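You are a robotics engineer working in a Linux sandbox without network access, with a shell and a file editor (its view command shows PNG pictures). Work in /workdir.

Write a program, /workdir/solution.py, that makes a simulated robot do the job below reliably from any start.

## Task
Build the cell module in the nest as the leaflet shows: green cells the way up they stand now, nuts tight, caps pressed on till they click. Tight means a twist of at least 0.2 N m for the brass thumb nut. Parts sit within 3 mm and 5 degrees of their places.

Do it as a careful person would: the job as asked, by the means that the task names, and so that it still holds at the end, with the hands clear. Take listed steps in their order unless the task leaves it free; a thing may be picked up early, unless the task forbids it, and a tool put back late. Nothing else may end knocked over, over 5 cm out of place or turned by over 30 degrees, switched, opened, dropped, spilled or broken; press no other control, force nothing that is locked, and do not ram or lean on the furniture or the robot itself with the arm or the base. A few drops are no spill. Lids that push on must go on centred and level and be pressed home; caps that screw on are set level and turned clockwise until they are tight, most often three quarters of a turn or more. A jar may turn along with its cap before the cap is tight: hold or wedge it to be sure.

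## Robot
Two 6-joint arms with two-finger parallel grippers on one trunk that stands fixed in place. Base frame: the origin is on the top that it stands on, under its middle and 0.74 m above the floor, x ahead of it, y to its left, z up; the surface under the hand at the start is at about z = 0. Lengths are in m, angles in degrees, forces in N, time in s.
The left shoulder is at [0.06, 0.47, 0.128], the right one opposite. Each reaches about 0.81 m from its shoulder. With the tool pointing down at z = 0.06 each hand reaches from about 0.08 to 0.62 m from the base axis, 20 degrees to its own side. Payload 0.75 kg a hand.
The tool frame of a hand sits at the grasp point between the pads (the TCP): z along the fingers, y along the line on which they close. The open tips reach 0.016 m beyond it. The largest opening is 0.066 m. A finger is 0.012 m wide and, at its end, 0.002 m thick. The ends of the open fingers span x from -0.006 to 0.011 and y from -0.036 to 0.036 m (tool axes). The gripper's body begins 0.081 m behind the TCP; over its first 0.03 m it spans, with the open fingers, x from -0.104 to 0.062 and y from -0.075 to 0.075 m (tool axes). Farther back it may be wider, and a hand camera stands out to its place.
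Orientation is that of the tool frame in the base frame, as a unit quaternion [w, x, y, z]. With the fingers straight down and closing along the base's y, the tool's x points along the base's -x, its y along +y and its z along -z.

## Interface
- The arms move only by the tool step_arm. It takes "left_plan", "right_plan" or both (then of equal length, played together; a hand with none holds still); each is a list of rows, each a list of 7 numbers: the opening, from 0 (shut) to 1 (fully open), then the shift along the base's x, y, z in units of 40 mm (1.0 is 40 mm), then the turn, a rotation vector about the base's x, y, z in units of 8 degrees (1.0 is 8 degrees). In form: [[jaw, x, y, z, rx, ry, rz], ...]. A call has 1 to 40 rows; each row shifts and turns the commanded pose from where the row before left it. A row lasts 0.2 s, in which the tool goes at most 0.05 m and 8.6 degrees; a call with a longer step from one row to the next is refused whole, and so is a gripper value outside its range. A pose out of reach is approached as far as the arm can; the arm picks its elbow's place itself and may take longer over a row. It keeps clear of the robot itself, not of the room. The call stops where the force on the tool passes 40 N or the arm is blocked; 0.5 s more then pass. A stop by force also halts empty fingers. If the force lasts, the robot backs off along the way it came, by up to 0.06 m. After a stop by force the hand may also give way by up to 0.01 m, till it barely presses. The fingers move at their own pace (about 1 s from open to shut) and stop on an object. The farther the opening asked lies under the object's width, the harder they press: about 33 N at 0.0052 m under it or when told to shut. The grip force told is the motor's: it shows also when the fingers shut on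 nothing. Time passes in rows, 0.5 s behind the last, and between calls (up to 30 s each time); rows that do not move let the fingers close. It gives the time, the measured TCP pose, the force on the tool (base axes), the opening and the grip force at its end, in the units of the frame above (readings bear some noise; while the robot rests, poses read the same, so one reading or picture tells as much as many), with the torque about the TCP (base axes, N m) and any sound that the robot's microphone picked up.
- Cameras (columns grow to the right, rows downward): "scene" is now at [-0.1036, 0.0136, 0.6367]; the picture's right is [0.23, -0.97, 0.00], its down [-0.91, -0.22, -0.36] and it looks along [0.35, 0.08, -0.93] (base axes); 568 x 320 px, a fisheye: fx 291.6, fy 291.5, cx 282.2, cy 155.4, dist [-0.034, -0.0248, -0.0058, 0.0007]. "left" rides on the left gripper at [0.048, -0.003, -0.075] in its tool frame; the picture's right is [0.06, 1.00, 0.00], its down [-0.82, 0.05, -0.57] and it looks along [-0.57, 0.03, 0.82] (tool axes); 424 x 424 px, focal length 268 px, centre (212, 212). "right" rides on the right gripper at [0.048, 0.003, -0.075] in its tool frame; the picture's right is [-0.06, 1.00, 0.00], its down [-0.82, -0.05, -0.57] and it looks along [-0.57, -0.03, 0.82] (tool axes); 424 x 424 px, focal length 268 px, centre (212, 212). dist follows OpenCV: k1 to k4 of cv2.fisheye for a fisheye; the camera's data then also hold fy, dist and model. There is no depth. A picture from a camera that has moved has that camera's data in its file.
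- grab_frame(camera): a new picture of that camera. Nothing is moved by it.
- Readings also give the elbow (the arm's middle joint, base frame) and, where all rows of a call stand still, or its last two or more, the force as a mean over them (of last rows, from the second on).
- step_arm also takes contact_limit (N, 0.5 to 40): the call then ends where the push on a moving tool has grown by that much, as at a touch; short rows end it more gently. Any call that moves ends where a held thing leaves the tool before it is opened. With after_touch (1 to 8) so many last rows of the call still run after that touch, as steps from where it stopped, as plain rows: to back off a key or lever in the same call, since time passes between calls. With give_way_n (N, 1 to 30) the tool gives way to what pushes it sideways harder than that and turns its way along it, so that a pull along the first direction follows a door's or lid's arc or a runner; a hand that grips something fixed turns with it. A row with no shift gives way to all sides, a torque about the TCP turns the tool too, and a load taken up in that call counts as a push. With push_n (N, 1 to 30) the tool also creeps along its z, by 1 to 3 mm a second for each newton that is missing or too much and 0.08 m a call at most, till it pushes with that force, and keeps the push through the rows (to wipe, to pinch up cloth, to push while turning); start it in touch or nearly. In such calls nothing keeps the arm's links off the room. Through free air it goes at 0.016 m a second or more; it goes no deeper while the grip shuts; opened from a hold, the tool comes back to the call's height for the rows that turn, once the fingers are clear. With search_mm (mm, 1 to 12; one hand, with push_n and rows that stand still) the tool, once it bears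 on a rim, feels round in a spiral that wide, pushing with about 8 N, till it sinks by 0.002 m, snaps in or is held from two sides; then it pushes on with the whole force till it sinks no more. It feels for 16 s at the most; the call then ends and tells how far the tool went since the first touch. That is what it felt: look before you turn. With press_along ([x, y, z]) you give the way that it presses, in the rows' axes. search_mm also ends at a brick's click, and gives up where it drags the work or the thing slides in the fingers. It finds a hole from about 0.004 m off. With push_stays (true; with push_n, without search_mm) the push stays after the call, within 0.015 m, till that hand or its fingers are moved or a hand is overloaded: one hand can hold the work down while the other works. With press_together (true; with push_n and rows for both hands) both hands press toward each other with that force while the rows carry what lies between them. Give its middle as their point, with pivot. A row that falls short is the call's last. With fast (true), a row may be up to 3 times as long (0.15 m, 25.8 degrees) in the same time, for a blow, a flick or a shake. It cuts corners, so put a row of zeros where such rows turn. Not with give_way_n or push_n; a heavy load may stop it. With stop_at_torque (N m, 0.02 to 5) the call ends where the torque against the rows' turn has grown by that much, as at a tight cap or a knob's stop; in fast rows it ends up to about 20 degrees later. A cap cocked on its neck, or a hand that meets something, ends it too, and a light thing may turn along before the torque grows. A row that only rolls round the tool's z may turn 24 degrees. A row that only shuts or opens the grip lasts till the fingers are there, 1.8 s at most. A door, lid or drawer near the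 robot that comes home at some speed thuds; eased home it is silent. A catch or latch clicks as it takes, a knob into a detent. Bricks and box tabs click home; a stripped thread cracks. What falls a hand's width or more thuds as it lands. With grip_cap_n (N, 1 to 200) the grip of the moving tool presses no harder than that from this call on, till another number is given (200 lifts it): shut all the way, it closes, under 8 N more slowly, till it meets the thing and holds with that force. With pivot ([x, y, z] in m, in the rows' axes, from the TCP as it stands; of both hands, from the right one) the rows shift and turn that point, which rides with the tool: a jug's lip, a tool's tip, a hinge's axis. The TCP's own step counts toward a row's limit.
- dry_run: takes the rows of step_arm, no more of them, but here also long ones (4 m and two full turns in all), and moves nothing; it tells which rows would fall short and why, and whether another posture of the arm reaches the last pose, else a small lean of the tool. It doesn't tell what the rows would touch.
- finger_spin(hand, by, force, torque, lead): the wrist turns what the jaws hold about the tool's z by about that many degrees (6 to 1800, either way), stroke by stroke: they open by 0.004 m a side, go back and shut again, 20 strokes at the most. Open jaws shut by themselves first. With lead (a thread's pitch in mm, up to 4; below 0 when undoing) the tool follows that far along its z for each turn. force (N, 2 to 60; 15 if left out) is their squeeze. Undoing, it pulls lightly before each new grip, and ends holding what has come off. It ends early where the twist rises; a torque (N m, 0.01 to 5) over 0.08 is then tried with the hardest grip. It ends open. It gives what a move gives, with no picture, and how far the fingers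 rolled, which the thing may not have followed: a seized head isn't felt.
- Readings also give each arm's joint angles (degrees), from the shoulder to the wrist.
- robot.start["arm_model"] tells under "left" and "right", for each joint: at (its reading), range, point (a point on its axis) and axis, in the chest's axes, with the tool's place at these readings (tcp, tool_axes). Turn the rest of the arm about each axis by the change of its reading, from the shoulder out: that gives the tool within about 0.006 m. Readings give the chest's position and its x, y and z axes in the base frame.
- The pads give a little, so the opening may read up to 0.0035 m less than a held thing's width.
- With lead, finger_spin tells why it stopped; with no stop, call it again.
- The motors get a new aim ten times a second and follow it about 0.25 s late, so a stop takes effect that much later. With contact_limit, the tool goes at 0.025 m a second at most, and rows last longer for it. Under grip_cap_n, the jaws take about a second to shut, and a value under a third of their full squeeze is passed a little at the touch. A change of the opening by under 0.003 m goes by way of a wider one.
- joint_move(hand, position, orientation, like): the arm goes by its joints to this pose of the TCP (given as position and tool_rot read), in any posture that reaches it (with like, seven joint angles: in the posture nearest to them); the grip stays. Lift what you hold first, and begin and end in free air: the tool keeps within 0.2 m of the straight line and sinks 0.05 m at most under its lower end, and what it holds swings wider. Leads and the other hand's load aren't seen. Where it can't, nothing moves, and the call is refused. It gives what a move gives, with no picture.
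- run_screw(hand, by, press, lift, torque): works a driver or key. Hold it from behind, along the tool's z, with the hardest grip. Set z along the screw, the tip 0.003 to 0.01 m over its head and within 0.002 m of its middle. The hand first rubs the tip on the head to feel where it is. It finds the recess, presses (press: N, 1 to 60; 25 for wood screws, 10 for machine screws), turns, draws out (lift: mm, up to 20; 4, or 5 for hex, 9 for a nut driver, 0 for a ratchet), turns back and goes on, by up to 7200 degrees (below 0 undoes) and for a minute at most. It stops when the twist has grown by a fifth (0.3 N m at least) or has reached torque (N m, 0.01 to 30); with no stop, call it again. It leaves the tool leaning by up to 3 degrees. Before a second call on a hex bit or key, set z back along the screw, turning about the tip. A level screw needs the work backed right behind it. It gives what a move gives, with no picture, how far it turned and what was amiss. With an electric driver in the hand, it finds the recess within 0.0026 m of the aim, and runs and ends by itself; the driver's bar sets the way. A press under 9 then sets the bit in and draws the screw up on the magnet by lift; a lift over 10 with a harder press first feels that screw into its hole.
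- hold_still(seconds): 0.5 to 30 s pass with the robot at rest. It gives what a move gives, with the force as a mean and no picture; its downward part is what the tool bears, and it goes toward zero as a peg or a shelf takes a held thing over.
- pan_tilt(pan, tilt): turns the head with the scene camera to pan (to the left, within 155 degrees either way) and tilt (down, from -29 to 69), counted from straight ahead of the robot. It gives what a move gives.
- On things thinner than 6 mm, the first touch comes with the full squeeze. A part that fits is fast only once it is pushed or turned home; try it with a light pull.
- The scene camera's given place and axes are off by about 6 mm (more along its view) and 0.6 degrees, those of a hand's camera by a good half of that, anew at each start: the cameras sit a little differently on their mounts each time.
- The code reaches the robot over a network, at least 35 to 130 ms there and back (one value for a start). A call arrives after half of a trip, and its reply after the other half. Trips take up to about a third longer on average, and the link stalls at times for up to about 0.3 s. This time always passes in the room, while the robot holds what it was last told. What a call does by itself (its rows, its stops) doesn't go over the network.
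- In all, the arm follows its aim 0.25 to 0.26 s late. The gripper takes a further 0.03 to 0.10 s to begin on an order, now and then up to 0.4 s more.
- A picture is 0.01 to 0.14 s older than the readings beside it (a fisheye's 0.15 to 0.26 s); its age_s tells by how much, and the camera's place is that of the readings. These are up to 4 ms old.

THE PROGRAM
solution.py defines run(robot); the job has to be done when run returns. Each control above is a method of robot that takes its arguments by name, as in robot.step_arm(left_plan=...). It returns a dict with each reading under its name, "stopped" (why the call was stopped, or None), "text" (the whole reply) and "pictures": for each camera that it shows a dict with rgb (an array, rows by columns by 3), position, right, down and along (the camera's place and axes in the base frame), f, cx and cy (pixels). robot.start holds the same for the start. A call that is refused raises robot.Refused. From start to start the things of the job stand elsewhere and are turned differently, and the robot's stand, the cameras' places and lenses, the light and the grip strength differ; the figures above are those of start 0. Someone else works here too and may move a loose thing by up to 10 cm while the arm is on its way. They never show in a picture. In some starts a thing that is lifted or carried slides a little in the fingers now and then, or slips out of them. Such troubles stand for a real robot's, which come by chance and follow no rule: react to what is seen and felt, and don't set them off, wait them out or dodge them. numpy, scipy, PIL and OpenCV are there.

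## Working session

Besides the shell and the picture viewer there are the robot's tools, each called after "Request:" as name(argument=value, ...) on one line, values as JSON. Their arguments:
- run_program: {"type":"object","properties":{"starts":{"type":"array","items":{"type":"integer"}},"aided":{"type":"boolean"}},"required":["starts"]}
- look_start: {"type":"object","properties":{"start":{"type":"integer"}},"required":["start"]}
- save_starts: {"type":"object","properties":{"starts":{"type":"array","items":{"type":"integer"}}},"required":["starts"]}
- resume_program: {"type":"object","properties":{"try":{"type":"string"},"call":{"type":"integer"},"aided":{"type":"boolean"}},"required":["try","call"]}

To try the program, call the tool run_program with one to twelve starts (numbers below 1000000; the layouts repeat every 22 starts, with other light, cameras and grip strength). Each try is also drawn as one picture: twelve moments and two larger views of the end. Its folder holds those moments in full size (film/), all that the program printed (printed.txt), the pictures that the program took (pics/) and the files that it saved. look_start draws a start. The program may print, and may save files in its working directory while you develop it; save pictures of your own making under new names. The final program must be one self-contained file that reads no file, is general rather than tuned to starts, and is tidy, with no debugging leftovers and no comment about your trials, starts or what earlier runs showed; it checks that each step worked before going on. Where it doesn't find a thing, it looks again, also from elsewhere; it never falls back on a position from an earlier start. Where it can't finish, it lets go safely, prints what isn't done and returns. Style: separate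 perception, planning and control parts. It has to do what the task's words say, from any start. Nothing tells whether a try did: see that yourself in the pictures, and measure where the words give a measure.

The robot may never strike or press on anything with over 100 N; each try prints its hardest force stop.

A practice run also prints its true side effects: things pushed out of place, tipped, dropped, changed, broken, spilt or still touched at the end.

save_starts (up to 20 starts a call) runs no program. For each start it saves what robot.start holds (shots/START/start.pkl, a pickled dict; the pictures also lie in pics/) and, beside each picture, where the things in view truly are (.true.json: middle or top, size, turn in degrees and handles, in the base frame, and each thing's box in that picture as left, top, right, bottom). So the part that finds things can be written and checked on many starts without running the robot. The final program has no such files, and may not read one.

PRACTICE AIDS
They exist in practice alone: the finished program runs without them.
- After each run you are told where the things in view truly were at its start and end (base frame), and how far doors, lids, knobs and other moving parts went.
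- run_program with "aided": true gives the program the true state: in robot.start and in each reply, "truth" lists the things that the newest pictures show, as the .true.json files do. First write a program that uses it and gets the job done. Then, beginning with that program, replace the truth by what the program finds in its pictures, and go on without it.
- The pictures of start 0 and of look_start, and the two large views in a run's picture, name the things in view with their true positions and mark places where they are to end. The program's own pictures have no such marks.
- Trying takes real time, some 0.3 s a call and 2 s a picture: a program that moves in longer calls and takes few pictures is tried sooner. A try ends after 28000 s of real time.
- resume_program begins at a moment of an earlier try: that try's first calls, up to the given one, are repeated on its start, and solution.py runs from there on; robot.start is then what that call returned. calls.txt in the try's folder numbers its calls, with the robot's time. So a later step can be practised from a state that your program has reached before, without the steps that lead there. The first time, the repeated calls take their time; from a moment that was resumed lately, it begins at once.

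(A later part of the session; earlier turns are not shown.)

```bash
cd /workdir && cat src/50_control.py src/60_handling.py src/70_job.py
```

```text
# ======================================================================================
# Control: the arms
# ======================================================================================

ROW_SHIFT, ROW_TURN, MOST_ROWS = 40.0, 8.0, 40

# By how much a joint's command must lead it, against friction and sag, to move it forwards or
# backwards. The shoulder's backward lead grows with the tool's distance.
FORWARD_LEAD = np.array([0.1, -0.32, -0.12, 0.15, 0.12, 0.15])
BACKWARD_LEAD = np.array([-0.1, 0, -0.72, -0.15, -0.22, -0.15])
BACKWARD_LEAD_PER_MM = np.array([0, -0.0032, 0, 0, 0, 0])
STANDING_LEAD = np.array([0, -0.8, -0.4, 0, 0, 0])


class Setback(Exception):
    """A step went wrong. The thing named with it, if any, has to be looked for again."""

    def __init__(self, reason, thing=None):
        super().__init__(reason)
        self.thing = thing


class Load:
    """A thing in the fingers: its pose in the tool's frame, and the opening that holds it."""

    def __init__(self, thing, in_hand, opening):
        self.thing, self.in_hand, self.opening = thing, in_hand, opening


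class Arm:
    """One arm. It is told true tool poses, and turns them into commands for its soft joints."""

    def __init__(self, rig, hand):
        self.rig, self.hand, self.model = rig, hand, ArmModel(hand)
        self.read(rig.robot.start)
        self.command, self.command_known, self.jaw, self.load = self.joints, False, 1.0, None
        self.model.mount = inverse(self.model.nominal(self.joints)) @ camera_pose(rig.robot.start["pictures"][hand])
        self.correction = np.eye(4)

    def read(self, reply):
        """Takes the readings; the joint angles are sharpened with the finer tool position."""
        joints = np.delete(reply[self.hand + "_joint angles"], 2)
        axes = Rotation.from_quat(np.roll(reply[self.hand + "_tool_rot"], -1)).as_matrix()
        tool = frame(1000 * np.array(reply[self.hand + "_position"]), axes)
        weights = np.array([10, 10, 10, 30, 30, 30.0])
        rows = np.vstack([self.model.jacobian(joints) * weights[:, None], 35 * np.eye(6)])
        misses = np.append(step_between(self.model.nominal(joints), tool) * weights, np.zeros(6))
        self.joints = joints + np.linalg.lstsq(rows, misses, rcond=None)[0]
        self.opening = 1000 * reply[self.hand + "_width"]
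        self.force = np.array(reply[self.hand + "_wrist_force"])

    @property
    def pose(self):
        return self.correction @ self.model.tool(self.joints)

    def joints_for(self, pose):
        return self.model.joints(inverse(self.correction) @ pose)

    def points(self, opening=None):
        """Points on the hand and on its load, in the tool's frame."""
        points = hand_points(opening or max(self.opening, self.jaw * FULL_OPENING))
        if self.load:
            return np.vstack([points, carry(self.load.in_hand, shape_points(self.load.thing.name))])
        return points

    def call(self, control, **arguments):
        """Calls the robot, and keeps track of the load."""
        reply = self.rig.call(control, **arguments)
        if self.load:
            thing = self.load.thing
            thing.pose = self.pose @ self.load.in_hand
            if self.opening < self.load.opening - 4:
                self.load, self.command, self.command_known = None, self.joints, False
                raise Setback(f"the {thing.name} slipped out of the fingers", thing)
        return reply

    def swing(self, joints):
        """Lets the robot find its own way to these joint angles; the command is then known exactly."""
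        target = self.model.nominal(joints)
        quaternion = np.roll(Rotation.from_matrix(target[:3, :3]).as_quat(), 1)
        self.call("joint_move", hand=self.hand, position=(target[:3, 3] / 1000).tolist(),
                  orientation=quaternion.tolist(), like=np.insert(joints, 2, 0).tolist())
        self.command, self.command_known = joints, True

    def collect(self):
        """In free air, makes sure of the command again after a stop."""
        if not self.command_known:
            self.swing(self.joints + STANDING_LEAD)

    @property
    def rolled(self):
        """How far the hand is turned clockwise from the middle of its range."""
        return -self.model.side * self.joints[5]

    def run(self, commands, **options):
        """One row for each command. After a stop, the command lies where the tool got to."""
        for first in range(0, len(commands), MOST_ROWS):
            batch = np.array([self.command, *commands[first:first + MOST_ROWS]])
            aims = [self.model.nominal(command) for command in batch]
            steps = [step_between(a, b) / np.repeat([ROW_SHIFT, ROW_TURN], 3) for a, b in zip(aims, aims[1:])]
            plan = {self.hand + "_plan": [[self.jaw, *step.tolist()] for step in steps]}
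            reply = self.call("step_arm", **plan, **options)
            self.command = batch[-1]
            if "push_n" in options:
                self.command, self.command_known = self.joints, False
            elif reply["stopped"]:
                between = np.vstack([np.linspace(a, b, 30) for a, b in zip(batch, batch[1:])])
                here = self.model.nominal(self.joints)
                self.command = min(between, key=lambda command: length(step_between(here, self.model.nominal(command))))
                self.command_known = False
            if reply["stopped"]:
                break
        return reply

    def lead_for(self, start, end, lead):
        """The lead that takes the joints from start to end, given the lead that they have."""
        travel, radius = end - start, length(self.model.nominal(end)[:2, 3] - self.model.shoulder[:2])
        usual = np.where(travel > 0, FORWARD_LEAD, BACKWARD_LEAD + radius * BACKWARD_LEAD_PER_MM)
        least = np.where(travel > 0, np.maximum(lead, usual), np.minimum(lead, usual))
        wanted = least + 0.7 * ramp(np.abs(travel), 0.2, 0.8) * (usual - least)
        return lead + ramp(np.abs(travel), 0.02, 0.08) * (wanted - lead)

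    def follow(self, legs, **options):
        """Follows legs of joint angles."""
        joints, lead, commands = self.joints, np.clip(self.command - self.joints, -2.2, 1.0), []
        for leg in legs:
            wanted = self.lead_for(joints, leg[-1], lead)
            shares = ramp(np.arange(1, len(leg) + 1), 0, min(2, len(leg) / 2))
            commands += list(leg + lead + shares[:, None] * (wanted - lead))
            joints, lead = leg[-1], wanted
        return self.run(commands, **options)

    def glide(self, pose, stride=14.0, **options):
        """Goes to a pose in a straight line, by so many millimetres a row."""
        start = self.pose
        step = step_between(start, pose)
        count = max(2, math.ceil(max(length(step[:3]) / stride, length(step[3:]) / LEG_TURN)))
        return self.follow([self.joints_for(np.array([nudged(start, step * k / count) for k in range(1, count + 1)]))], **options)

    def roll(self, angle, stride, **options):
        """Turns the hand clockwise, by so many degrees a row, with the last joint alone."""
        last = -self.model.side * angle * np.eye(6)[5]
        return self.run(np.linspace(self.command, self.command + last, math.ceil(abs(angle) / stride) + 1)[1:], **options)

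    def set_fingers(self, opening):
        self.jaw = min(1.0, opening / FULL_OPENING)
        return self.run([self.command])

    def look(self):
        picture = self.rig.robot.grab_frame(camera=self.hand)["pictures"][self.hand]
        return View(picture, self.rig.bodies(self), self.model, self.joints, self.opening)


class Rig:
    """The robot: both arms and the head."""

    def __init__(self, robot):
        self.robot = robot
        self.arms = [Arm(self, hand) for hand in HANDS]
        self.models = [arm.model for arm in self.arms]

    def call(self, control, **arguments):
        reply = getattr(self.robot, control)(**arguments)
        for arm in self.arms:
            arm.read(reply)
        return reply

    def other(self, arm):
        return self.arms[1 - self.arms.index(arm)]

    def look(self):
        return View(self.robot.grab_frame(camera="scene")["pictures"]["scene"], self.bodies())

    def bodies(self, but=None):
        return [part for arm in self.arms if arm is not but for part in arm.model.body(arm.joints, arm.opening)]


# ======================================================================================
# Control: handling things
# ======================================================================================

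PARKED = (260, 470, 260, 0, 0, 0)
TOUCH = 16


def mirrored(side, x, y, z, heading, pitch, roll):
    return frame((x, side * y, z), tool_axes(side * heading, pitch, side * roll))


class Handler:
    """Takes things up, carries them and puts them down, and checks each step in the pictures."""

    def __init__(self, rig, bench):
        self.rig, self.bench = rig, bench

    def surroundings(self, arm):
        return self.bench.without(arm.load and arm.load.thing)

    def go(self, arm, pose):
        """Takes an arm through free air to a pose."""
        arm.collect()
        arm.correction = np.eye(4)
        legs = plan_way(arm.model, arm.joints, arm.joints_for(pose), Terrain(self.surroundings(arm)), arm.points())
        if legs is None:
            raise Setback("there is no free way for the arm")
        if arm.follow(legs)["stopped"]:
            raise Setback("the arm was stopped on its way")

    def park(self, arm):
        parked = mirrored(arm.model.side, *PARKED)
        if length(step_between(arm.pose, parked)) > 30:
            self.go(arm, parked)

    def travel(self, arm, pose):
        """The same as go, once the other arm is out of the way."""
        self.park(self.rig.other(arm))
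        self.go(arm, pose)

    def hover(self, arm, pose, opening=None):
        return Terrain(self.surroundings(arm), pose[:3, 3]).hover(pose, arm.points(opening))

    def rise(self, arm):
        arm.glide(self.hover(arm, arm.pose))
        arm.collect()

    def pick(self, move):
        arm, thing = self.rig.arms[move.arm], move.thing
        thing.pose = move.start
        arm.jaw = min(1.0, (move.opening + 10) / FULL_OPENING)
        above = self.hover(arm, thing.pose @ move.grip, move.opening)
        height = above[2, 3] - (thing.pose @ move.grip)[2, 3]
        self.travel(arm, shifted(above, -0.6 * height * above[:3, 2] * (1, 1, 0)))
        if not self.bench.confirm(thing, [arm.look()]):
            raise Setback(f"the {thing.name} is not where it was", thing)
        grasp = thing.pose @ move.grip
        arm.jaw = move.opening / FULL_OPENING
        for up, stride in ((height, 14), (min(height - 10, 24), 14), (5, 10), (0, 10)):
            if arm.glide(shifted(grasp, Z * up), stride)["stopped"]:
                raise Setback(f"the hand met something on its way to the {thing.name}", thing)
        arm.set_fingers(0)
        if abs(arm.opening - move.width + 1.5) > 3.5:
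            arm.set_fingers(move.opening)
            raise Setback(f"the fingers missed the {thing.name}", thing)
        offset = inverse(arm.pose) @ grasp
        in_hand = frame(offset[:3, 3] * (1, 0, 1), turn(turn_vector(offset[:3, :3]) * Y)) @ inverse(move.grip)
        arm.load = Load(thing, in_hand, arm.opening)
        self.rise(arm)
        return arm

    def sight(self, arm):
        """Looks at the thing in the hand and at the module below it."""
        view, load = arm.look(), arm.load
        load.in_hand, share = self.bench.find_held(view, load.thing, load.in_hand)
        self.bench.find_module(view)
        arm.correction = view.tool @ inverse(arm.model.tool(arm.joints))
        load.thing.pose = view.tool @ load.in_hand
        return view, share

    def bring(self, arm, pose, stride=14.0, **options):
        """Glides until the load has a pose."""
        return arm.glide(pose @ inverse(arm.load.in_hand), stride, **options)

    def lower(self, arm, pose):
        """Lowers the load gently towards a pose, as far as it will go."""
        for _ in range(3):
            height = arm.pose[2, 3]
            if not self.bring(arm, pose, 3, contact_limit=TOUCH)["stopped"] or height - arm.pose[2, 3] < 1:
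                break

    def let_go(self, arm, opening):
        arm.load = None
        arm.set_fingers(opening)
        self.rise(arm)

    def set_down(self, arm, move):
        """Puts the load down on the bench."""
        thing = arm.load.thing
        self.travel(arm, self.hover(arm, move.end @ inverse(arm.load.in_hand)))
        self.sight(arm)
        for up in (14, 5):
            self.bring(arm, shifted(move.end, Z * up))
        self.lower(arm, shifted(move.end, -Z))
        self.let_go(arm, move.release)
        thing.pose = move.end

    def line_up(self, arm, goal, mouth):
        """Brings the load to just above its mouth, in line with the goal."""
        self.bring(arm, shifted(goal(), Z * (mouth + 14)))
        self.sight(arm)
        for up in (8, 5.5, 4):
            self.bring(arm, shifted(goal(), Z * (mouth + up)))
            if length(step_between(goal(), arm.load.thing.pose)[:2]) < 0.8:
                break

    def insert(self, arm, move, seat):
        """Lowers the load into its seat, up to the height at which it is let go."""
        thing = arm.load.thing

        def goal():
            return like_pose(thing, seat.goal(self.bench), move.end)

        self.travel(arm, self.hover(arm, shifted(goal(), Z * seat.mouth) @ inverse(arm.load.in_hand)))
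        self.sight(arm)
        for _ in range(5):
            self.line_up(arm, goal, seat.mouth)
            self.lower(arm, shifted(goal(), Z * (seat.release - 2)))
            self.sight(arm)
            miss = step_between(goal(), thing.pose)
            if miss[2] < seat.release + 4.5 and length(miss[:2]) < 7:
                return goal()
            arm.glide(shifted(arm.pose, Z * (seat.mouth + 20 - miss[2])))
            arm.collect()
        raise Setback(f"the {thing.name} does not go into its seat")


# ======================================================================================
# Control: the job
# ======================================================================================

# Where the left hand looks from: x, y, z, heading, pitch and roll. The right hand mirrors it.
SURVEY = ((220, 120, 270, 0, -30, 0), (240, 200, 190, -35, 5, 25), (340, 160, 160, -70, 25, -20),
          (260, 130, 200, -95, 10, 20), (140, 200, 220, -90, -30, 0), (150, 140, 240, -175, -15, 0),
          (220, 360, 270, -120, -30, 0), (380, 280, 270, -170, -30, 0), (380, 40, 270, -170, -30, 0),
          (460, 200, 270, 90, -30, 0), (380, 440, 270, 150, -30, 0), (400, 400, 270, 30, -10, 0))


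class Builder:
    """Does the job."""

    def __init__(self, robot):
        self.rig, self.bench = Rig(robot), Bench()
        self.handler = Handler(self.rig, self.bench)

    def tour(self, arm, stations):
        views = []
        for station in stations:
            arm.swing(arm.model.joints(mirrored(arm.model.side, *station)))
            arm.set_fingers(FULL_OPENING)
            views.append(arm.look())
        arm.swing(arm.model.joints(mirrored(arm.model.side, *PARKED)))
        return views

    def survey(self):
        for arm in self.rig.arms:
            self.tour(arm, [])
        self.rig.call("pan_tilt", pan=0, tilt=62)
        self.rig.call("hold_still", seconds=0.5)
        overview = self.rig.look()
        self.bench.find_nest(overview)
        views = [view for arm in self.rig.arms for view in self.tour(arm, SURVEY)]
        self.bench.calibrate(views, self.rig.models)
        adjust([overview], [sliding(mark, 0.01, 0.01) for mark in self.bench.named("nest", "rest")], [], (4, 3, 2, 2),
               view_spread=SCENE_SPREAD)
        self.bench.take_stock([overview, *views])
        self.bench.recalibrate(views, self.rig.models)

    def search(self, place):
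        """Looks round a place from several sides for the things that are missing."""
        views = []
        for number, pose in viewpoints(place, self.rig.models):
            arm = self.rig.arms[number]
            arm.jaw = 1.0
            self.handler.travel(arm, pose)
            views.append(arm.look())
        self.bench.take_stock(views, Chart(place[:2] - 170, place[:2] + 170, 2.0))

    def advance(self, number):
        """Makes one carry towards filling a seat."""
        seat = SEATS[number]
        move = plan_move(self.bench, self.bench.loose(seat.name), shifted(seat.goal(self.bench), Z * seat.release),
                         self.rig.models, seat.most_lean)
        arm = self.handler.pick(move)
        if not move.final:
            return self.handler.set_down(arm, move)
        goal = self.handler.insert(arm, move, seat)
        self.handler.let_go(arm, move.release)
        move.thing.pose = goal
        self.bench.module[number] = move.thing

    def recover(self, setback):
        for arm in self.rig.arms:
            if not arm.load and arm.pose[2, 3] < 200:
                self.handler.rise(arm)
        if setback.thing:
            self.bench.things.remove(setback.thing)
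            self.search(setback.thing.centre)

    def fill(self, number):
        for _ in range(6):
            try:
                self.advance(number)
            except Setback as setback:
                self.recover(setback)
            if number in self.bench.module:
                return True
        return False
```

```bash
cd /workdir && cat dev/trace.py dev/x_job.py dev/x_nut.py dev/load.py dev/dbg.py dev/sh.py dev/f2.py dev/par.sh dev/p1.py; ls runs shots | head -80
```

```text
import pickle, time, os, traceback, base64, zlib
np.set_printoptions(precision=2, suppress=True, linewidth=200)
_LOG=open('log.txt','w'); _T0=time.process_time()
def log(*a):
    print('[%d]'%Recorder.n,*a,file=_LOG,flush=True)
class Recorder:
    n=0; truth=[]
    def __init__(s, robot):
        s._r = robot; s.start = robot.start; s.Refused = robot.Refused; s._f = open('rec.pkl', 'wb'); s._put(('start', {}, s._strip(robot.start)))
    def _strip(s,r):
        r=dict(r)
        if 'pictures' in r: r['pictures']={c:{k:v for k,v in p.items() if k!='rgb'} for c,p in r['pictures'].items()}
        return r
    def _put(s, x): pickle.dump(x, s._f); s._f.flush()
    def __getattr__(s, name):
        def f(**kw):
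            try: r = getattr(s._r, name)(**kw)
            except s.Refused as e: Recorder.n+=REFUSED_COUNTS; s._put((name, kw, str(e))); log('REFUSED',name,e); raise
            Recorder.n += 1; s._put((name, kw, s._strip(r))); Recorder.last=r
            if r.get('truth'): Recorder.truth=r['truth']
            if name!='grab_frame':
                head=r['text'].split('clock:')[0].strip(); extra=[l for l in r['text'].split('clock:')[-1].split('\n')[1:] if not l.startswith(('left_','right_','chest','head','left joints','right joints'))]
                if r['stopped'] or head not in('','taken') or extra: log('  >>',name,str(r['stopped'])[:75] if name=='step_arm' and len(extra)==1 and not head and r['stopped'] else (head,extra))
            return r
        return f
REFUSED_COUNTS=0
def state(b):
    th=b.bench.things[len(STANDS):]
    return dict(n=Recorder.n,things=[(t.name,{k:v for k,v in vars(t).items() if k not in('name','shape')}) for t in th],module={k:th.index(t) for k,t in b.bench.module.items()},
        arms=[dict(errors=a.model.errors,mount=a.model.mount,command=a.command,jaw=a.jaw,correction=a.correction,joints=a.joints,opening=a.opening,known=a.command_known,load=a.load and (th.index(a.load.thing),a.load.in_hand,a.load.opening)) for a in b.rig.arms])
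def checkpoint(b,tag=''):
    pickle.dump(state(b),open('cp%d.pkl'%Recorder.n,'wb')); log('CHECKPOINT',tag,'cpu %.0f'%(time.process_time()-_T0))
def restore(robot,st):
    eye=dict(position=[0,0,0],right=[1,0,0],down=[0,1,0],along=[0,0,1])
    robot.start={**robot.start,'pictures':{h:eye for h in HANDS}}
    b=Builder(robot); Recorder.n=st['n']; th=[]
    for n,d in st['things']: t=make(n,d['pose']); vars(t).update(d); th.append(t)
    b.bench.things+=th; b.bench.module={i:th[k] for i,k in st['module'].items()}
    for a,d in zip(b.rig.arms,st['arms']):
        a.model.errors=d['errors']; a.model.mount=d['mount']; a.command=d['command']; a.jaw=d['jaw']; a.correction=d['correction']; a.command_known=False
        if d.get('load'): a.load=Load(th[d['load'][0]],*d['load'][1:])
    return b
def bgr(v,g=0.8): return (np.clip(v.image[...,::-1]*0.62,0,1)**g*255).astype(np.uint8)
def snap(tag,v,things,scene=()):
    S=2; im=cv2.resize(bgr(v),None,fx=S,fy=S,interpolation=cv2.INTER_CUBIC)
    c,_=cv2.findContours(cv2.resize((~v.clear).astype(np.uint8),None,fx=S,fy=S,interpolation=cv2.INTER_NEAREST),cv2.RETR_LIST,cv2.CHAIN_APPROX_SIMPLE); cv2.drawContours(im,c,-1,(255,255,0),1)
    if things:
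        t,px,n=v.edges_in_sight(edge_table(things,True),Obstacles([*things,*scene])); m,s=v.find_edges(px,n,t[:,HUE].astype(int),2)
        for p,a,b in zip(px,m,s): cv2.circle(im,tuple(np.round((p+.5)*S-.5).astype(int).tolist()),1,(255,0,255) if abs(a)<1 and b>.02 else (0,0,255),-1)
    cv2.imwrite('o%04d_%s.jpg'%(Recorder.n,tag),im[::-1,::-1] if v.model else im,[cv2.IMWRITE_JPEG_QUALITY,88])
def P(p): return '%s %s'%(p[:3,3].round(1),turn_vector(p[:3,:3]).round(1))

def wrap(cls,name):
    def deco(f):
        orig=getattr(cls,name) if isinstance(cls,type) else cls[name]
        g=lambda *a,**k: f(orig,*a,**k)
        if isinstance(cls,type): setattr(cls,name,g)
        else: cls[name]=g
        return f
    return deco
CUR=dict(goal=None)
@wrap(globals(),'plan_move')
def _(orig,bench,things,goal,*a,**k):
    m=orig(bench,things,goal,*a,**k)
    if m is None: log('PLAN NONE',things[0].name,[P(t.pose) for t in things])
    else: log('PLAN',m.thing.name,HANDS[m.arm],'cost %.2f'%m.cost,'final' if m.final else 'via '+P(m.end),P(m.start),'lean %.0f %.0f'%tuple(angle_between((p@m.grip)[:3,2],-Z) for p in(m.start,m.end)),'grip',P(m.grip),'open %.0f %.0f'%(m.opening,m.release))
    return m
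@wrap(globals(),'like_pose')
def _(orig,*a):
    CUR['goal']=orig(*a); return CUR['goal']
def off(arm): return step_between(CUR['goal'],arm.load.thing.pose) if CUR['goal'] is not None and arm.load else None
@wrap(Handler,'sight')
def _(orig,s,arm,*a,**k):
    g0=arm.load.in_hand; v,share=orig(s,arm,*a,**k); t=arm.load.thing
    snap('sight',v.between_fingers(),[t,*s.bench.named('nest','rest'),*s.bench.module.values()],[v.fingers,*s.bench.things])
    log('  sight %.2f'%share,'moved',step_between(g0,arm.load.in_hand),'slack',v.slack[:3],'off',off(arm)); return v,share
@wrap(Handler,'bring')
def _(orig,s,arm,*a,**k):
    r=orig(s,arm,*a,**k); log('    bring',off(arm),arm.force); return r
@wrap(Bench,'confirm')
def _(orig,s,t,views):
    p=t.pose; ok=orig(s,t,views); snap('confirm',views[-1],[t],s.things); log('  confirm',t.name,ok,'%.2f'%t.score,step_between(p,t.pose)); return ok
@wrap(Builder,'recover')
def _(orig,s,e):
    log('SETBACK',e); return orig(s,e)
@wrap(Bench,'take_stock')
def _(orig,s,views,*a,**k):
    before=list(s.things); r=orig(s,views,*a,**k)
    if len(before)>8:
        for t in s.things:
            if t not in before: log('  found',t.name,'%.2f'%t.score,P(t.pose))
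    log('  missing',s.missing()); return r

def begin(robot):
    robot=Recorder(robot)
    if robot.start['clock']>1:
        j=np.concatenate([np.delete(robot.start[h+'_joint angles'],2) for h in HANDS])
        return restore(robot,min(STATES,key=lambda st:np.abs(np.concatenate([a['joints'] for a in st['arms']])-j).sum()))
    b=Builder(robot); b.survey(); return b
UPTO=13
def run(robot):
    b=begin(robot)
    while len(b.bench.module)<UPTO:
        checkpoint(b,len(b.bench.module))
        try:
            if not b.fill(len(b.bench.module)): break
        except Exception: log(traceback.format_exc()); break
    checkpoint(b,len(b.bench.module))
def nutlook(b,arm,thing,goal,tag):
    v=arm.look(); b.bench.find_module(v); arm.correction=v.tool@inverse(arm.model.tool(arm.joints)); w=v.between_fingers()
    sc=[v.fingers,*b.bench.without(thing)]
    ts=[thing.at(shifted(goal(),Z*h)) for h in (0,3,6,9,12)]; fit([w],[Guess(t,(1,1,5,1,1,1)) for t in ts],sc,(9,6,4,3,2,2)); a=agreement([w],ts,sc)[0]
    thing.pose=ts[a.argmax()].pose; log('  nut',tag,'%.2f'%a.max(),step_between(goal(),thing.pose),'tool',step_between(goal(),v.tool)[:3],'in hand',(inverse(v.tool)@thing.pose)[:3,3],'slack',v.slack[:3]); snap('nut',w,[thing],sc)
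def nut(b,k):
    seat=SEATS[k]; h=b.handler
    while 1:
        move=plan_move(b.bench,b.bench.loose(seat.name),seat.goal(b.bench),b.rig.models,seat.most_lean)
        arm=h.pick(move); thing=move.thing
        if move.final: break
        h.set_down(arm,move)
    goal=lambda: like_pose(thing,seat.goal(b.bench),move.end)
    h.travel(arm,h.hover(arm,shifted(goal(),Z*seat.mouth)@inverse(arm.load.in_hand))); h.sight(arm)
    h.line_up(arm,goal,seat.mouth)
    log('inhand',P(arm.load.in_hand))
    h.lower(arm,shifted(goal(),Z*3)); h.sight(arm)
    arm.load=None
    arm.set_fingers(36); nutlook(b,arm,thing,goal,'dropped')
    for i in range(14):
        arm.collect()
        arm.roll(-160-arm.rolled,22)
        nutlook(b,arm,thing,goal,'back')
        tool=frame(thing.pose[:3,3]+20*Z,turn_onto(arm.pose[:3,2],-Z)@arm.pose[:3,:3])
        for j in range(2):
            if length(step_between(arm.pose,tool)[:3]*(1,1,.5))>0.8: arm.glide(tool); log('   adj',step_between(tool,arm.pose))
        r=arm.set_fingers(0); log('  shut',arm.opening,arm.force,r[arm.hand+'_torque'])
        q=arm.rolled
        for j in range(2):
            r=arm.roll(157,8,stop_at_torque=0.3); log('  turned %.0f'%(arm.rolled-q),arm.opening,arm.force,r[arm.hand+'_torque'],step_between(tool,arm.pose)[:3])
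            if r['stopped']: break
        arm.set_fingers(36); nutlook(b,arm,thing,goal,'end')
        if r['stopped'] and arm.rolled-q<30: break
    h.rise(arm)
    thing.pose=goal(); b.bench.module[k]=thing
    arm.set_fingers(66); snap('after',arm.look(),[thing],b.bench.things)
def run(robot):
    b=begin(robot)
    for t in b.bench.named('nut'): b.bench.things.remove(t); b.search(t.centre)
    for k in range(len(b.bench.module),18):
        checkpoint(b,k)
        for i in range(3):
            try: nut(b,k); break
            except Setback as e: b.recover(e)
    checkpoint(b,k)
from dbg import *
import glob
def records(path):
    out=[]
    with open(path+'/rec.pkl','rb') as f:
        while True:
            try: n,k,r=pickle.load(f)
            except EOFError: break
            if isinstance(r,dict):
                for p in r.get('pictures',{}).values(): p['rgb']=cv2.imdecode(np.frombuffer(p.pop('png'),np.uint8),1)
            out.append((n,k,r))
    return out
class Dummy: pass
def survey_dir(s): return glob.glob('/workdir/runs/00[89]_start%d'%s)[0]
def load(path):
    if isinstance(path,int): path=survey_dir(path)
    rec=records(path); d=Dummy(); d.start=rec[0][2]; rig=Rig(d); views=[]; truth=[]
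    for n,k,r in rec:
        if not isinstance(r,dict): continue
        for t in r.get('truth') or []:
            truth=[u for u in truth if not(u['name']==t['name'] and ('green' not in t['name'] or np.hypot(*np.subtract(u['centre'],t['centre'])[:2])<0.008))]+[t]
        if n=='grab_frame':
            c=k['camera']; p=r['pictures'][c]
            if c=='scene': v=View(p,rig.bodies())
            else: a=rig.arms[HANDS.index(c)]; v=View(p,rig.bodies(a),a.model,a.joints,a.opening)
            v.cam=c; v.rgb=p['rgb']; v.arm_joints={h:a.joints for h,a in zip(HANDS,rig.arms)}; views.append(v)
        elif 'clock' in r:
            for a in rig.arms: a.read(r)
    return rig,views,truth
def loadcal(s):
    rig,views,truth=load(s)
    fx,err=pickle.load(open('/workdir/tmp/cal%d.pkl'%s,'rb'))
    for h,a in zip(HANDS,rig.arms): a.model.errors=err[h]
    for v in views: v.update()
    return rig,views,truth,{k:make(k,p) for k,p in fx.items()}
def quickcal(rig,views,fx):
    things=list(fx.values()); rest=fx['rest']; alld=[]
    for hand,arm in zip(HANDS,rig.arms):
        hv=[v for v in views[:21] if v.cam==hand]
        order=[v for v in hv if len(v.edges_in_sight(edge_table([rest]),Obstacles([]))[1])>25]
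        adjust(order,[sliding(rest,.1,.1)],[],(60,50,40,30,20,15,10,7,5,3),models=[arm.model]); alld+=order
    r=adjust(alld,[sliding(t,5,1) for t in things],things,(4,3,3,2,2),models=[a.model for a in rig.arms])
    for v in views: v.update()
    return r
def onplane(v,o,a,b,ar,br,S=4,grid=10,g=0.6,lab=20):
    """picture on plane o+a*u+b*w, u in ar (to the right), w in br (downwards)"""
    n,m=int((ar[1]-ar[0])*S),int((br[1]-br[0])*S); o2=o+a*ar[0]+b*br[0]
    H=v.matrix@inverse(v.pose)[:3]@np.array([[*a/S,0],[*b/S,0],[*o2,1]]).T
    im=cv2.warpPerspective(bgr(v,g),H,(n,m),flags=cv2.INTER_CUBIC|cv2.WARP_INVERSE_MAP); ov=im.copy()
    for u in range(int(np.ceil(ar[0]/grid)*grid),int(ar[1]),grid):
        x=int(round((u-ar[0])*S)); cv2.line(ov,(x,0),(x,m),(0,255,255) if u else (0,0,255),1)
        if u%lab==0: cv2.putText(im,str(u),(x+1,m-3),0,.35,(0,0,255),1)
    for w in range(int(np.ceil(br[0]/grid)*grid),int(br[1]),grid):
        y=int(round((w-br[0])*S)); cv2.line(ov,(0,y),(n,y),(0,255,255) if w else (0,0,255),1)
        if w%lab==0: cv2.putText(im,str(w),(1,y-1),0,.35,(0,0,255),1)
    return cv2.addWeighted(im,.75,ov,.25,0)
def loadbench(s):
    th,err=pickle.load(open('/workdir/tmp/found%d.pkl'%s,'rb')); b=Bench(); b.things+=[make(n,p) for n,p in th]
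    models=[ArmModel(h) for h in HANDS]
    for m,e in zip(models,err): m.errors=e
    return b,models
class Run:
    def __init__(s,name):
        s.dir='/workdir/runs/'+name; s.rec=[]
        with open(s.dir+'/rec.pkl','rb') as f:
            while True:
                try: s.rec.append(pickle.load(f))
                except EOFError: break
        s.rec=[r for r in s.rec if isinstance(r[2],dict)]
        s.cps=sorted(int(os.path.basename(f)[2:-4]) for f in glob.glob(s.dir+'/cp*.pkl'))
        s.base=0 if 'pictures' in s.rec[0][2] and s.rec[0][2]['clock']<0.5 else s.cps[0]
    def state(s,n,after=False):
        k=min(c for c in s.cps if c>=n) if after else max([c for c in s.cps if c<=n],default=s.cps[0])
        st=pickle.load(open(s.dir+'/cp%d.pkl'%k,'rb')); d=Dummy()
        eye=dict(position=[0,0,0],right=[1,0,0],down=[0,1,0],along=[0,0,1])
        d.start={**[r[2] for r in s.rec[:n-s.base+1] if 'clock' in r[2]][-1],'pictures':{h:eye for h in HANDS}}
        b=Builder(d); th=[]
        for nm,dd in st['things']: t=make(nm,dd['pose']); vars(t).update(dd); th.append(t)
        b.bench.things+=th
        b.bench.module={i:th[k] for i,k in st['module'].items()} if isinstance(st['module'],dict) else [th[k] for k in st['module']]
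        for a,dd in zip(b.rig.arms,st['arms']): a.model.errors=dd['errors']; a.model.mount=dd['mount']
        return b
    def view(s,n,b=None):
        b=b or s.state(n); name,k,r=s.rec[n-s.base]; c=k['camera']; p=dict(r['pictures'][c])
        last=[r[2] for r in s.rec[:n-s.base+1] if 'clock' in r[2]][-1]
        for a in b.rig.arms: a.read(last)
        num=sum(1 for r in s.rec[:n-s.base+1] if r[0]=='grab_frame')
        files=sorted((f for f in glob.glob(s.dir+'/pics/*.png') if not os.path.basename(f).startswith('000')),key=lambda f:int(os.path.basename(f).split('_')[0]))
        p['rgb']=cv2.imread(files[num-1])[...,::-1]; assert c in files[num-1]
        if c=='scene': v=View(p,b.rig.bodies())
        else: a=b.rig.arms[HANDS.index(c)]; v=View(p,b.rig.bodies(a),a.model,a.joints,a.opening); v.arm=a
        v.cam=c; v.rgb=p['rgb']; return v
    def grabs(s): return [i+s.base for i,r in enumerate(s.rec) if r[0]=='grab_frame']
import os
import sys; sys.path.insert(0,'/workdir/dev')
from sol import *
import pickle,time
np.set_printoptions(precision=2,suppress=True,linewidth=200)
def bgr(v,g=0.8): return (np.clip(v.image[...,::-1]*0.62,0,1)**g*255).astype(np.uint8)
def overlay(v,things,scene=(),S=2,g=0.8,rot=True,mask=True,reach=2.5):
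    im=cv2.resize(bgr(v,g),None,fx=S,fy=S,interpolation=cv2.INTER_CUBIC)
    if mask:
        c,_=cv2.findContours(cv2.resize((~v.clear).astype(np.uint8),None,fx=S,fy=S,interpolation=cv2.INTER_NEAREST),cv2.RETR_LIST,cv2.CHAIN_APPROX_SIMPLE); cv2.drawContours(im,c,-1,(255,255,0),1)
    if things:
        t,px,n=v.edges_in_sight(edge_table(things),Obstacles([*things,*scene])); m,s=v.find_edges(px,n,t[:,HUE].astype(int),reach)
        for p,a,b in zip(px,m,s): cv2.circle(im,tuple(np.round((p+.5)*S-.5).astype(int).tolist()),1,(255,0,255) if abs(a)<1 and b>.02 else (0,0,255),-1)
    return im[::-1,::-1].copy() if rot and v.model else im
def sheet(ims,cols,out='/workdir/tmp/m.png',labels=None):
    H=max(i.shape[0] for i in ims); W=max(i.shape[1] for i in ims)
    ims=[cv2.cvtColor(i,cv2.COLOR_GRAY2BGR) if i.ndim==2 else i for i in ims]
    ims=[cv2.copyMakeBorder(i,0,H-i.shape[0],0,W-i.shape[1],0) for i in ims]
    if labels is not None:
        for i,l in zip(ims,labels): cv2.putText(i,str(l),(4,14),0,0.5,(0,255,255),1)
    while len(ims)%cols: ims.append(np.zeros_like(ims[0]))
    cv2.imwrite(out,np.vstack([np.hstack(ims[i:i+cols]) for i in range(0,len(ims),cols)]))

def zoom(v,things,scene=(),half=60,size=240,g=0.7,P=None,dots=True):
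    P=things[0].centre if P is None else P
    c=v.project(P); d=(P-v.eye)@v.pose[:3,2]; s=size/2/(half*v.matrix[0,0]/d); sg=-1 if v.model else 1
    M=np.array([[sg*s,0,size/2-sg*s*c[0]],[0,sg*s,size/2-sg*s*c[1]]])
    im=bgr(v,g); im[~v.clear]=im[~v.clear]//2+np.uint8([40,20,0]); im=cv2.warpAffine(im,M,(size,size),flags=cv2.INTER_CUBIC)
    if things and dots:
        t,px,n=v.edges_in_sight(edge_table(things),Obstacles([*things,*scene])); m,st=v.find_edges(px,n,t[:,HUE].astype(int),2)
        for p,a,b in zip(px@M[:,:2].T+M[:,2],m,st): cv2.circle(im,tuple(np.round(p).astype(int).tolist()),1,(255,0,255) if abs(a)<.9 and b>.02 else (0,0,255),-1)
    return im
def plot(series,xr,yr,title='',size=(300,220),lines=False):
    W,H=size; im=np.full((H,W,3),255,np.uint8)
    P=lambda x,y:(int(round((x-xr[0])/(xr[1]-xr[0])*(W-1))),int(round((yr[1]-y)/(yr[1]-yr[0])*(H-1))))
    def ticks(r):
        s=10**np.floor(np.log10((r[1]-r[0])/2.5)); s*= 1 if (r[1]-r[0])/s<=8 else 2 if (r[1]-r[0])/s<=16 else 5
        return np.arange(np.ceil(r[0]/s),np.floor(r[1]/s)+1)*s
    for x in ticks(xr): cv2.line(im,P(x,yr[0]),P(x,yr[1]),(120,)*3 if abs(x)<1e-9 else (220,)*3); cv2.putText(im,'%g'%round(x,4),(P(x,0)[0]+1,H-2),0,.33,(0,0,0))
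    for y in ticks(yr): cv2.line(im,P(xr[0],y),P(xr[1],y),(120,)*3 if abs(y)<1e-9 else (220,)*3); cv2.putText(im,'%g'%round(y,4),(1,P(0,y)[1]-1),0,.33,(0,0,0))
    C={'r':(0,0,255),'b':(255,0,0),'g':(0,160,0),'k':(0,0,0),'m':(255,0,255),'c':(200,200,0)}
    for x,y,c in series:
        pts=[P(a,b) for a,b in zip(x,y)]
        for p in pts: cv2.circle(im,p,1 if lines else 2,C[c],-1)
        if lines: cv2.polylines(im,[np.int32(pts)],False,C[c])
    cv2.putText(im,title,(40,12),0,.42,(0,0,0)); cv2.rectangle(im,(0,0),(W-1,H-1),(0,0,0)); return im
import sys,cv2,numpy as np,glob,os
from dbg import sheet
# sh.py dir size cols patterns...
d,size,cols=sys.argv[1],int(sys.argv[2]),int(sys.argv[3]); fs=[f for p in sys.argv[4:] for f in sorted(glob.glob('/workdir/runs/%s/%s'%(d,p)))]
ims=[cv2.imread(f) for f in fs]
ims=[i[::-1,::-1] if 'pics' in f and 'scene' not in f else i for i,f in zip(ims,fs)]
sheet([cv2.resize(i,(size,size*i.shape[0]//i.shape[1]),interpolation=cv2.INTER_AREA if size<i.shape[1] else cv2.INTER_CUBIC) for i in ims],cols,labels=[os.path.basename(f) for f in fs])
from load import *
TN={'carrier':'carrier','plate':'plate','cell':'green','copper bar':'copper','aluminium bar':'alumin'}
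for s in map(int,sys.argv[1:]):
    rig,views,truth=load(s); t=time.time(); b=Bench(); models=[a.model for a in rig.arms]
    ok=b.find_nest(views[0]); out=['%s %.2f %.2f'%(ok,*[x.score for x in b.things[3:]])]
    out.append('cal %.2f'%b.calibrate(views[1:],models))
    adjust([views[0]],[sliding(m,.01,.01) for m in b.things[3:]],[],(4,3,2,2),view_spread=SCENE_SPREAD)
    b.take_stock(views); e0=[m.errors.copy() for m in models]
    b.recalibrate(views[1:],models)
    out.append('slack %s'%np.std([v.slack for v in views[1:]],0))
    for name,(n,_) in STOCK.items():
        f=b.named(name); txt='%s %.2f'%(name[:4],min([x.score for x in f],default=0))
        if len(f)<n: txt+=' FEW%d'%len(f)
        if name in TN and f:
            T=np.array([u['centre'] for u in truth if TN[name] in u['name']])*1000
            c=np.array([carry(x.pose,(x.shape.corners.min(0)+x.shape.corners.max(0))/2) for x in f[:n]])
            e=length(c[:,None]-T).min(1).max()
            if e>11: txt+=' ERR%.0f'%e
        if name.endswith(('bar','cap')) and f and f[0].tilt>5: txt+=' t%.0f'%f[0].tilt
        out.append(txt)
    print(s,'%.0fs'%(time.time()-t),'; '.join(out),flush=True)
    pickle.dump(([(k.name,k.pose) for k in b.things[3:]],[m.errors for m in models]),open('../tmp/found%d.pkl'%s,'wb'))
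#!/bin/bash
export OMP_NUM_THREADS=1 OPENBLAS_NUM_THREADS=1
python $1 0 1 2 3 4 5 6 7 8 9 > ../tmp/o1 2>&1 & python $1 10 11 12 13 14 15 16 17 18 19 > ../tmp/o2 2>&1; wait; cat ../tmp/o1 ../tmp/o2
from load import *
t=time.time()
print(len(TIP_POINTS[0]),len(ROOT_POINTS[0]),len(PALM_POINTS),len(FOREARM_POINTS),{n:len(grips_of(n).costs) for n in list(STOCK)[2:]},time.time()-t)
def desc(m):
    if m is None: return 'NONE'
    a,b=m.start@m.grip,m.end@m.grip
    return '%s%.0f/%.0f c%.1f'%('LR'[m.arm],angle_between(a[:3,2],-Z),angle_between(b[:3,2],-Z),m.cost)
for s in map(int,sys.argv[1:]):
    b,models=loadbench(s); t=time.time(); out=[]
    C=b.named('nest')[0].pose@level(0,0,NEST_FLOOR)
    jobs=[('carrier',C,0,50)]+[('cell',C@level(x,y,POCKET_FLOOR),16,60) for x,y in POCKETS[5::-1]+POCKETS[:5:-1]]+[('plate',C@level(0,0,59),0,50),('copper bar',C@level(-49,0,69,180),0,50),('aluminium bar',C@level(49,0,69),0,50),('nut',C@level(-84,0,72),0,3),('nut',C@level(84,0,72),0,3),('black cap',C@level(-36,0,76),0,40),('red cap',C@level(36,0,76),0,40)]
    for name,goal,up,lean in jobs:
        txt=name[:3]+':'
        for hop in range(4):
            if not b.loose(name): break
            m=plan_move(b,b.loose(name),shifted(goal,Z*up),models,lean); txt+=desc(m)+' '
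            if m is None: break
            m.thing.pose=m.end
            if m.final: m.thing.pose=goal; b.module.append(m.thing); break
        out.append(txt)
    print(s,'%.0fs'%(time.time()-t),C[:2,3].round(),'| '.join(out),flush=True)
runs:
002_start1
003_start0
004_start14
004_start5
004_start6
005_start4
005_start9
007_start27
007_start5
008_start0
008_start1
008_start10
008_start11
008_start2
008_start3
008_start4
008_start5
008_start6
008_start7
008_start8
008_start9
009_start12
009_start13
009_start14
009_start15
009_start16
009_start17
009_start18
009_start19
010_start12
010_start6
011_start12
011_start6
012_start12
012_start6
013_start6
014_start6
015_start0
015_start6
016_start1
016_start6
017_start1
017_start3
017_start8
017_start9
018_start8
019_start8
020_start8
021_start8

shots:
0
1
10
11
12
13
14
15
16
17
18
19
2
22
23
3
4
5
6
7
8
9
```

```bash
cd /workdir && ls start0/pics shots/0 shots/0/pics runs/021_start8 | head -60; cd dev && bash par.sh f2.py
```

```text
runs/021_start8:
calls.txt
cp435.pkl
cp530.pkl
cp624.pkl
film
film.png
log.txt
o0437_confirm.jpg
o0445_sight.jpg
o0447_sight.jpg
o0452_sight.jpg
o0454_nut.jpg
o0456_nut.jpg
o0463_nut.jpg
o0465_nut.jpg
o0472_nut.jpg
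o0474_nut.jpg
o0481_nut.jpg
o0483_nut.jpg
o0490_nut.jpg
o0492_nut.jpg
o0499_nut.jpg
o0501_nut.jpg
o0506_nut.jpg
o0508_nut.jpg
o0513_nut.jpg
o0515_nut.jpg
o0519_nut.jpg
o0522_nut.jpg
o0526_nut.jpg
o0530_after.jpg
o0533_confirm.jpg
o0541_sight.jpg
o0543_sight.jpg
o0547_sight.jpg
o0549_nut.jpg
o0551_nut.jpg
o0558_nut.jpg
o0560_nut.jpg
o0567_nut.jpg
o0569_nut.jpg
o0576_nut.jpg
o0578_nut.jpg
o0585_nut.jpg
o0587_nut.jpg
o0594_nut.jpg
o0596_nut.jpg
o0603_nut.jpg
o0605_nut.jpg
o0612_nut.jpg
o0614_nut.jpg
o0620_nut.jpg
o0624_after.jpg
pics
printed.txt
rec.pkl
solution.py

shots/0:
0 40s True 0.63 0.78; cal 0.93; slack [0.14 0.12 0.22 0.03 0.03 0.03]; leaf 0.76; rack 0.45; carr 0.81; plat 0.88; cell 0.53; nut 0.68; red  0.73; copp 0.87 t8; alum 0.83 t8; blac 0.84
1 36s True 0.56 0.78; cal 0.85; slack [0.1  0.1  0.21 0.03 0.02 0.03]; leaf 0.77; rack 0.42; carr 0.93; plat 0.86; cell 0.50; nut 0.74; red  0.69; copp 0.89; alum 0.88 t9; blac 0.84
2 38s True 0.59 0.84; cal 0.91; slack [0.09 0.1  0.13 0.03 0.03 0.03]; leaf 0.60; rack 0.44; carr 0.82; plat 0.81; cell 0.59; nut 0.70; red  0.72 t10; copp 0.84; alum 0.84; blac 0.89
3 33s True 0.71 0.60; cal 0.82; slack [0.09 0.14 0.19 0.04 0.02 0.04]; leaf 0.72; rack 0.40; carr 0.85; plat 0.88; cell 0.44; nut 0.76; red  0.71; copp 0.86; alum 0.88 t12; blac 0.82
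4 31s True 0.62 0.63; cal 0.90; slack [0.09 0.13 0.14 0.04 0.03 0.03]; leaf 0.56; rack 0.39; carr 0.88; plat 0.97; cell 0.57; nut 0.76; red  0.65; copp 0.76 t13; alum 0.91; blac 0.81 t89
5 27s True 0.73 0.78; cal 0.96; slack [0.12 0.06 0.15 0.03 0.03 0.03]; leaf 0.50; rack 0.36; carr 0.82; plat 0.63; cell 0.51; nut 0.62; red  0.55; copp 0.79 t8; alum 0.54 t11; blac 0.63
6 32s True 0.69 0.91; cal 0.96; slack [0.13 0.13 0.16 0.03 0.02 0.03]; leaf 0.85; rack 0.41; carr 0.83; plat 0.86; cell 0.52; nut 0.71; red  0.75; copp 0.84; alum 0.90 t7; blac 0.66 t85
7 30s True 0.52 0.89; cal 0.82; slack [0.11 0.11 0.14 0.03 0.02 0.04]; leaf 0.72; rack 0.38; carr 0.82; plat 0.89; cell 0.34; nut 0.67; red  0.72; copp 0.70 t51; alum 0.80 t11; blac 0.81
8 31s True 0.63 0.85; cal 0.87; slack [0.11 0.14 0.15 0.05 0.03 0.04]; leaf 0.66; rack 0.47; carr 0.75; plat 0.89; cell 0.42; nut 0.65; red  0.60; copp 0.85 t26; alum 0.71; blac 0.82
9 40s True 0.65 0.73; cal 0.82; slack [0.15 0.14 0.17 0.03 0.03 0.04]; leaf 0.85; rack 0.43; carr 0.78; plat 0.76; cell 0.48; nut 0.74; red  0.75; copp 0.85 t7; alum 0.83; blac 0.78
10 42s True 0.62 0.43; cal 0.87; slack [0.09 0.1  0.11 0.03 0.03 0.03]; leaf 0.61; rack 0.44; carr 0.73; plat 0.82; cell 0.51; nut 0.63; red  0.67; copp 0.82 t7; alum 0.75; blac 0.87
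11 36s True 0.66 0.92; cal 0.99; slack [0.15 0.09 0.12 0.05 0.03 0.02]; leaf 0.65; rack 0.53; carr 0.78; plat 0.86; cell 0.53 FEW11; nut 0.72; red  0.57; copp 0.81 t13; alum 0.83; blac 0.76
12 36s True 0.72 0.81; cal 0.90; slack [0.11 0.23 0.2  0.03 0.03 0.04]; leaf 0.74; rack 0.44; carr 0.91; plat 0.77; cell 0.45; nut 0.77; red  0.65; copp 0.85 t19; alum 0.86; blac 0.76
13 32s True 0.66 0.56; cal 0.92; slack [0.12 0.12 0.17 0.04 0.04 0.04]; leaf 0.78; rack 0.51; carr 0.91; plat 0.96; cell 0.62; nut 0.69; red  0.74; copp 0.87 t14; alum 0.82; blac 0.83
14 30s True 0.74 0.42; cal 0.93; slack [0.13 0.16 0.16 0.04 0.02 0.03]; leaf 0.77; rack 0.42; carr 0.76; plat 0.75; cell 0.56; nut 0.68; red  0.72 t40; copp 0.83 t21; alum 0.85; blac 0.83
15 30s True 0.70 0.57; cal 0.72; slack [0.1  0.11 0.12 0.02 0.02 0.03]; leaf 0.58; rack 0.45; carr 0.78; plat 0.88; cell 0.38; nut 0.81; red  0.82; copp 0.81 t37; alum 0.88; blac 0.64
16 31s True 0.73 0.76; cal 0.92; slack [0.14 0.09 0.17 0.02 0.02 0.04]; leaf 0.73; rack 0.58; carr 0.87; plat 0.88; cell 0.60; nut 0.73; red  0.71; copp 0.84 t12; alum 0.86; blac 0.87
17 32s True 0.60 0.78; cal 0.89; slack [0.11 0.13 0.17 0.03 0.03 0.04]; leaf 0.68; rack 0.59; carr 0.85; plat 0.89; cell 0.52; nut 0.67; red  0.67; copp 0.83; alum 0.00 FEW0; blac 0.86
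18 30s True 0.68 0.74; cal 0.89; slack [0.12 0.09 0.12 0.03 0.03 0.04]; leaf 0.75; rack 0.36; carr 0.87; plat 0.91; cell 0.48; nut 0.76; red  0.72; copp 0.87; alum 0.88; blac 0.82
19 37s True 0.45 0.67; cal 0.72; slack [0.15 0.14 0.13 0.04 0.03 0.04]; leaf 0.51; rack 0.36; carr 0.69; plat 0.76; cell 0.37; nut 0.60; red  0.81; copp 0.88; alum 0.69; blac 0.82
```

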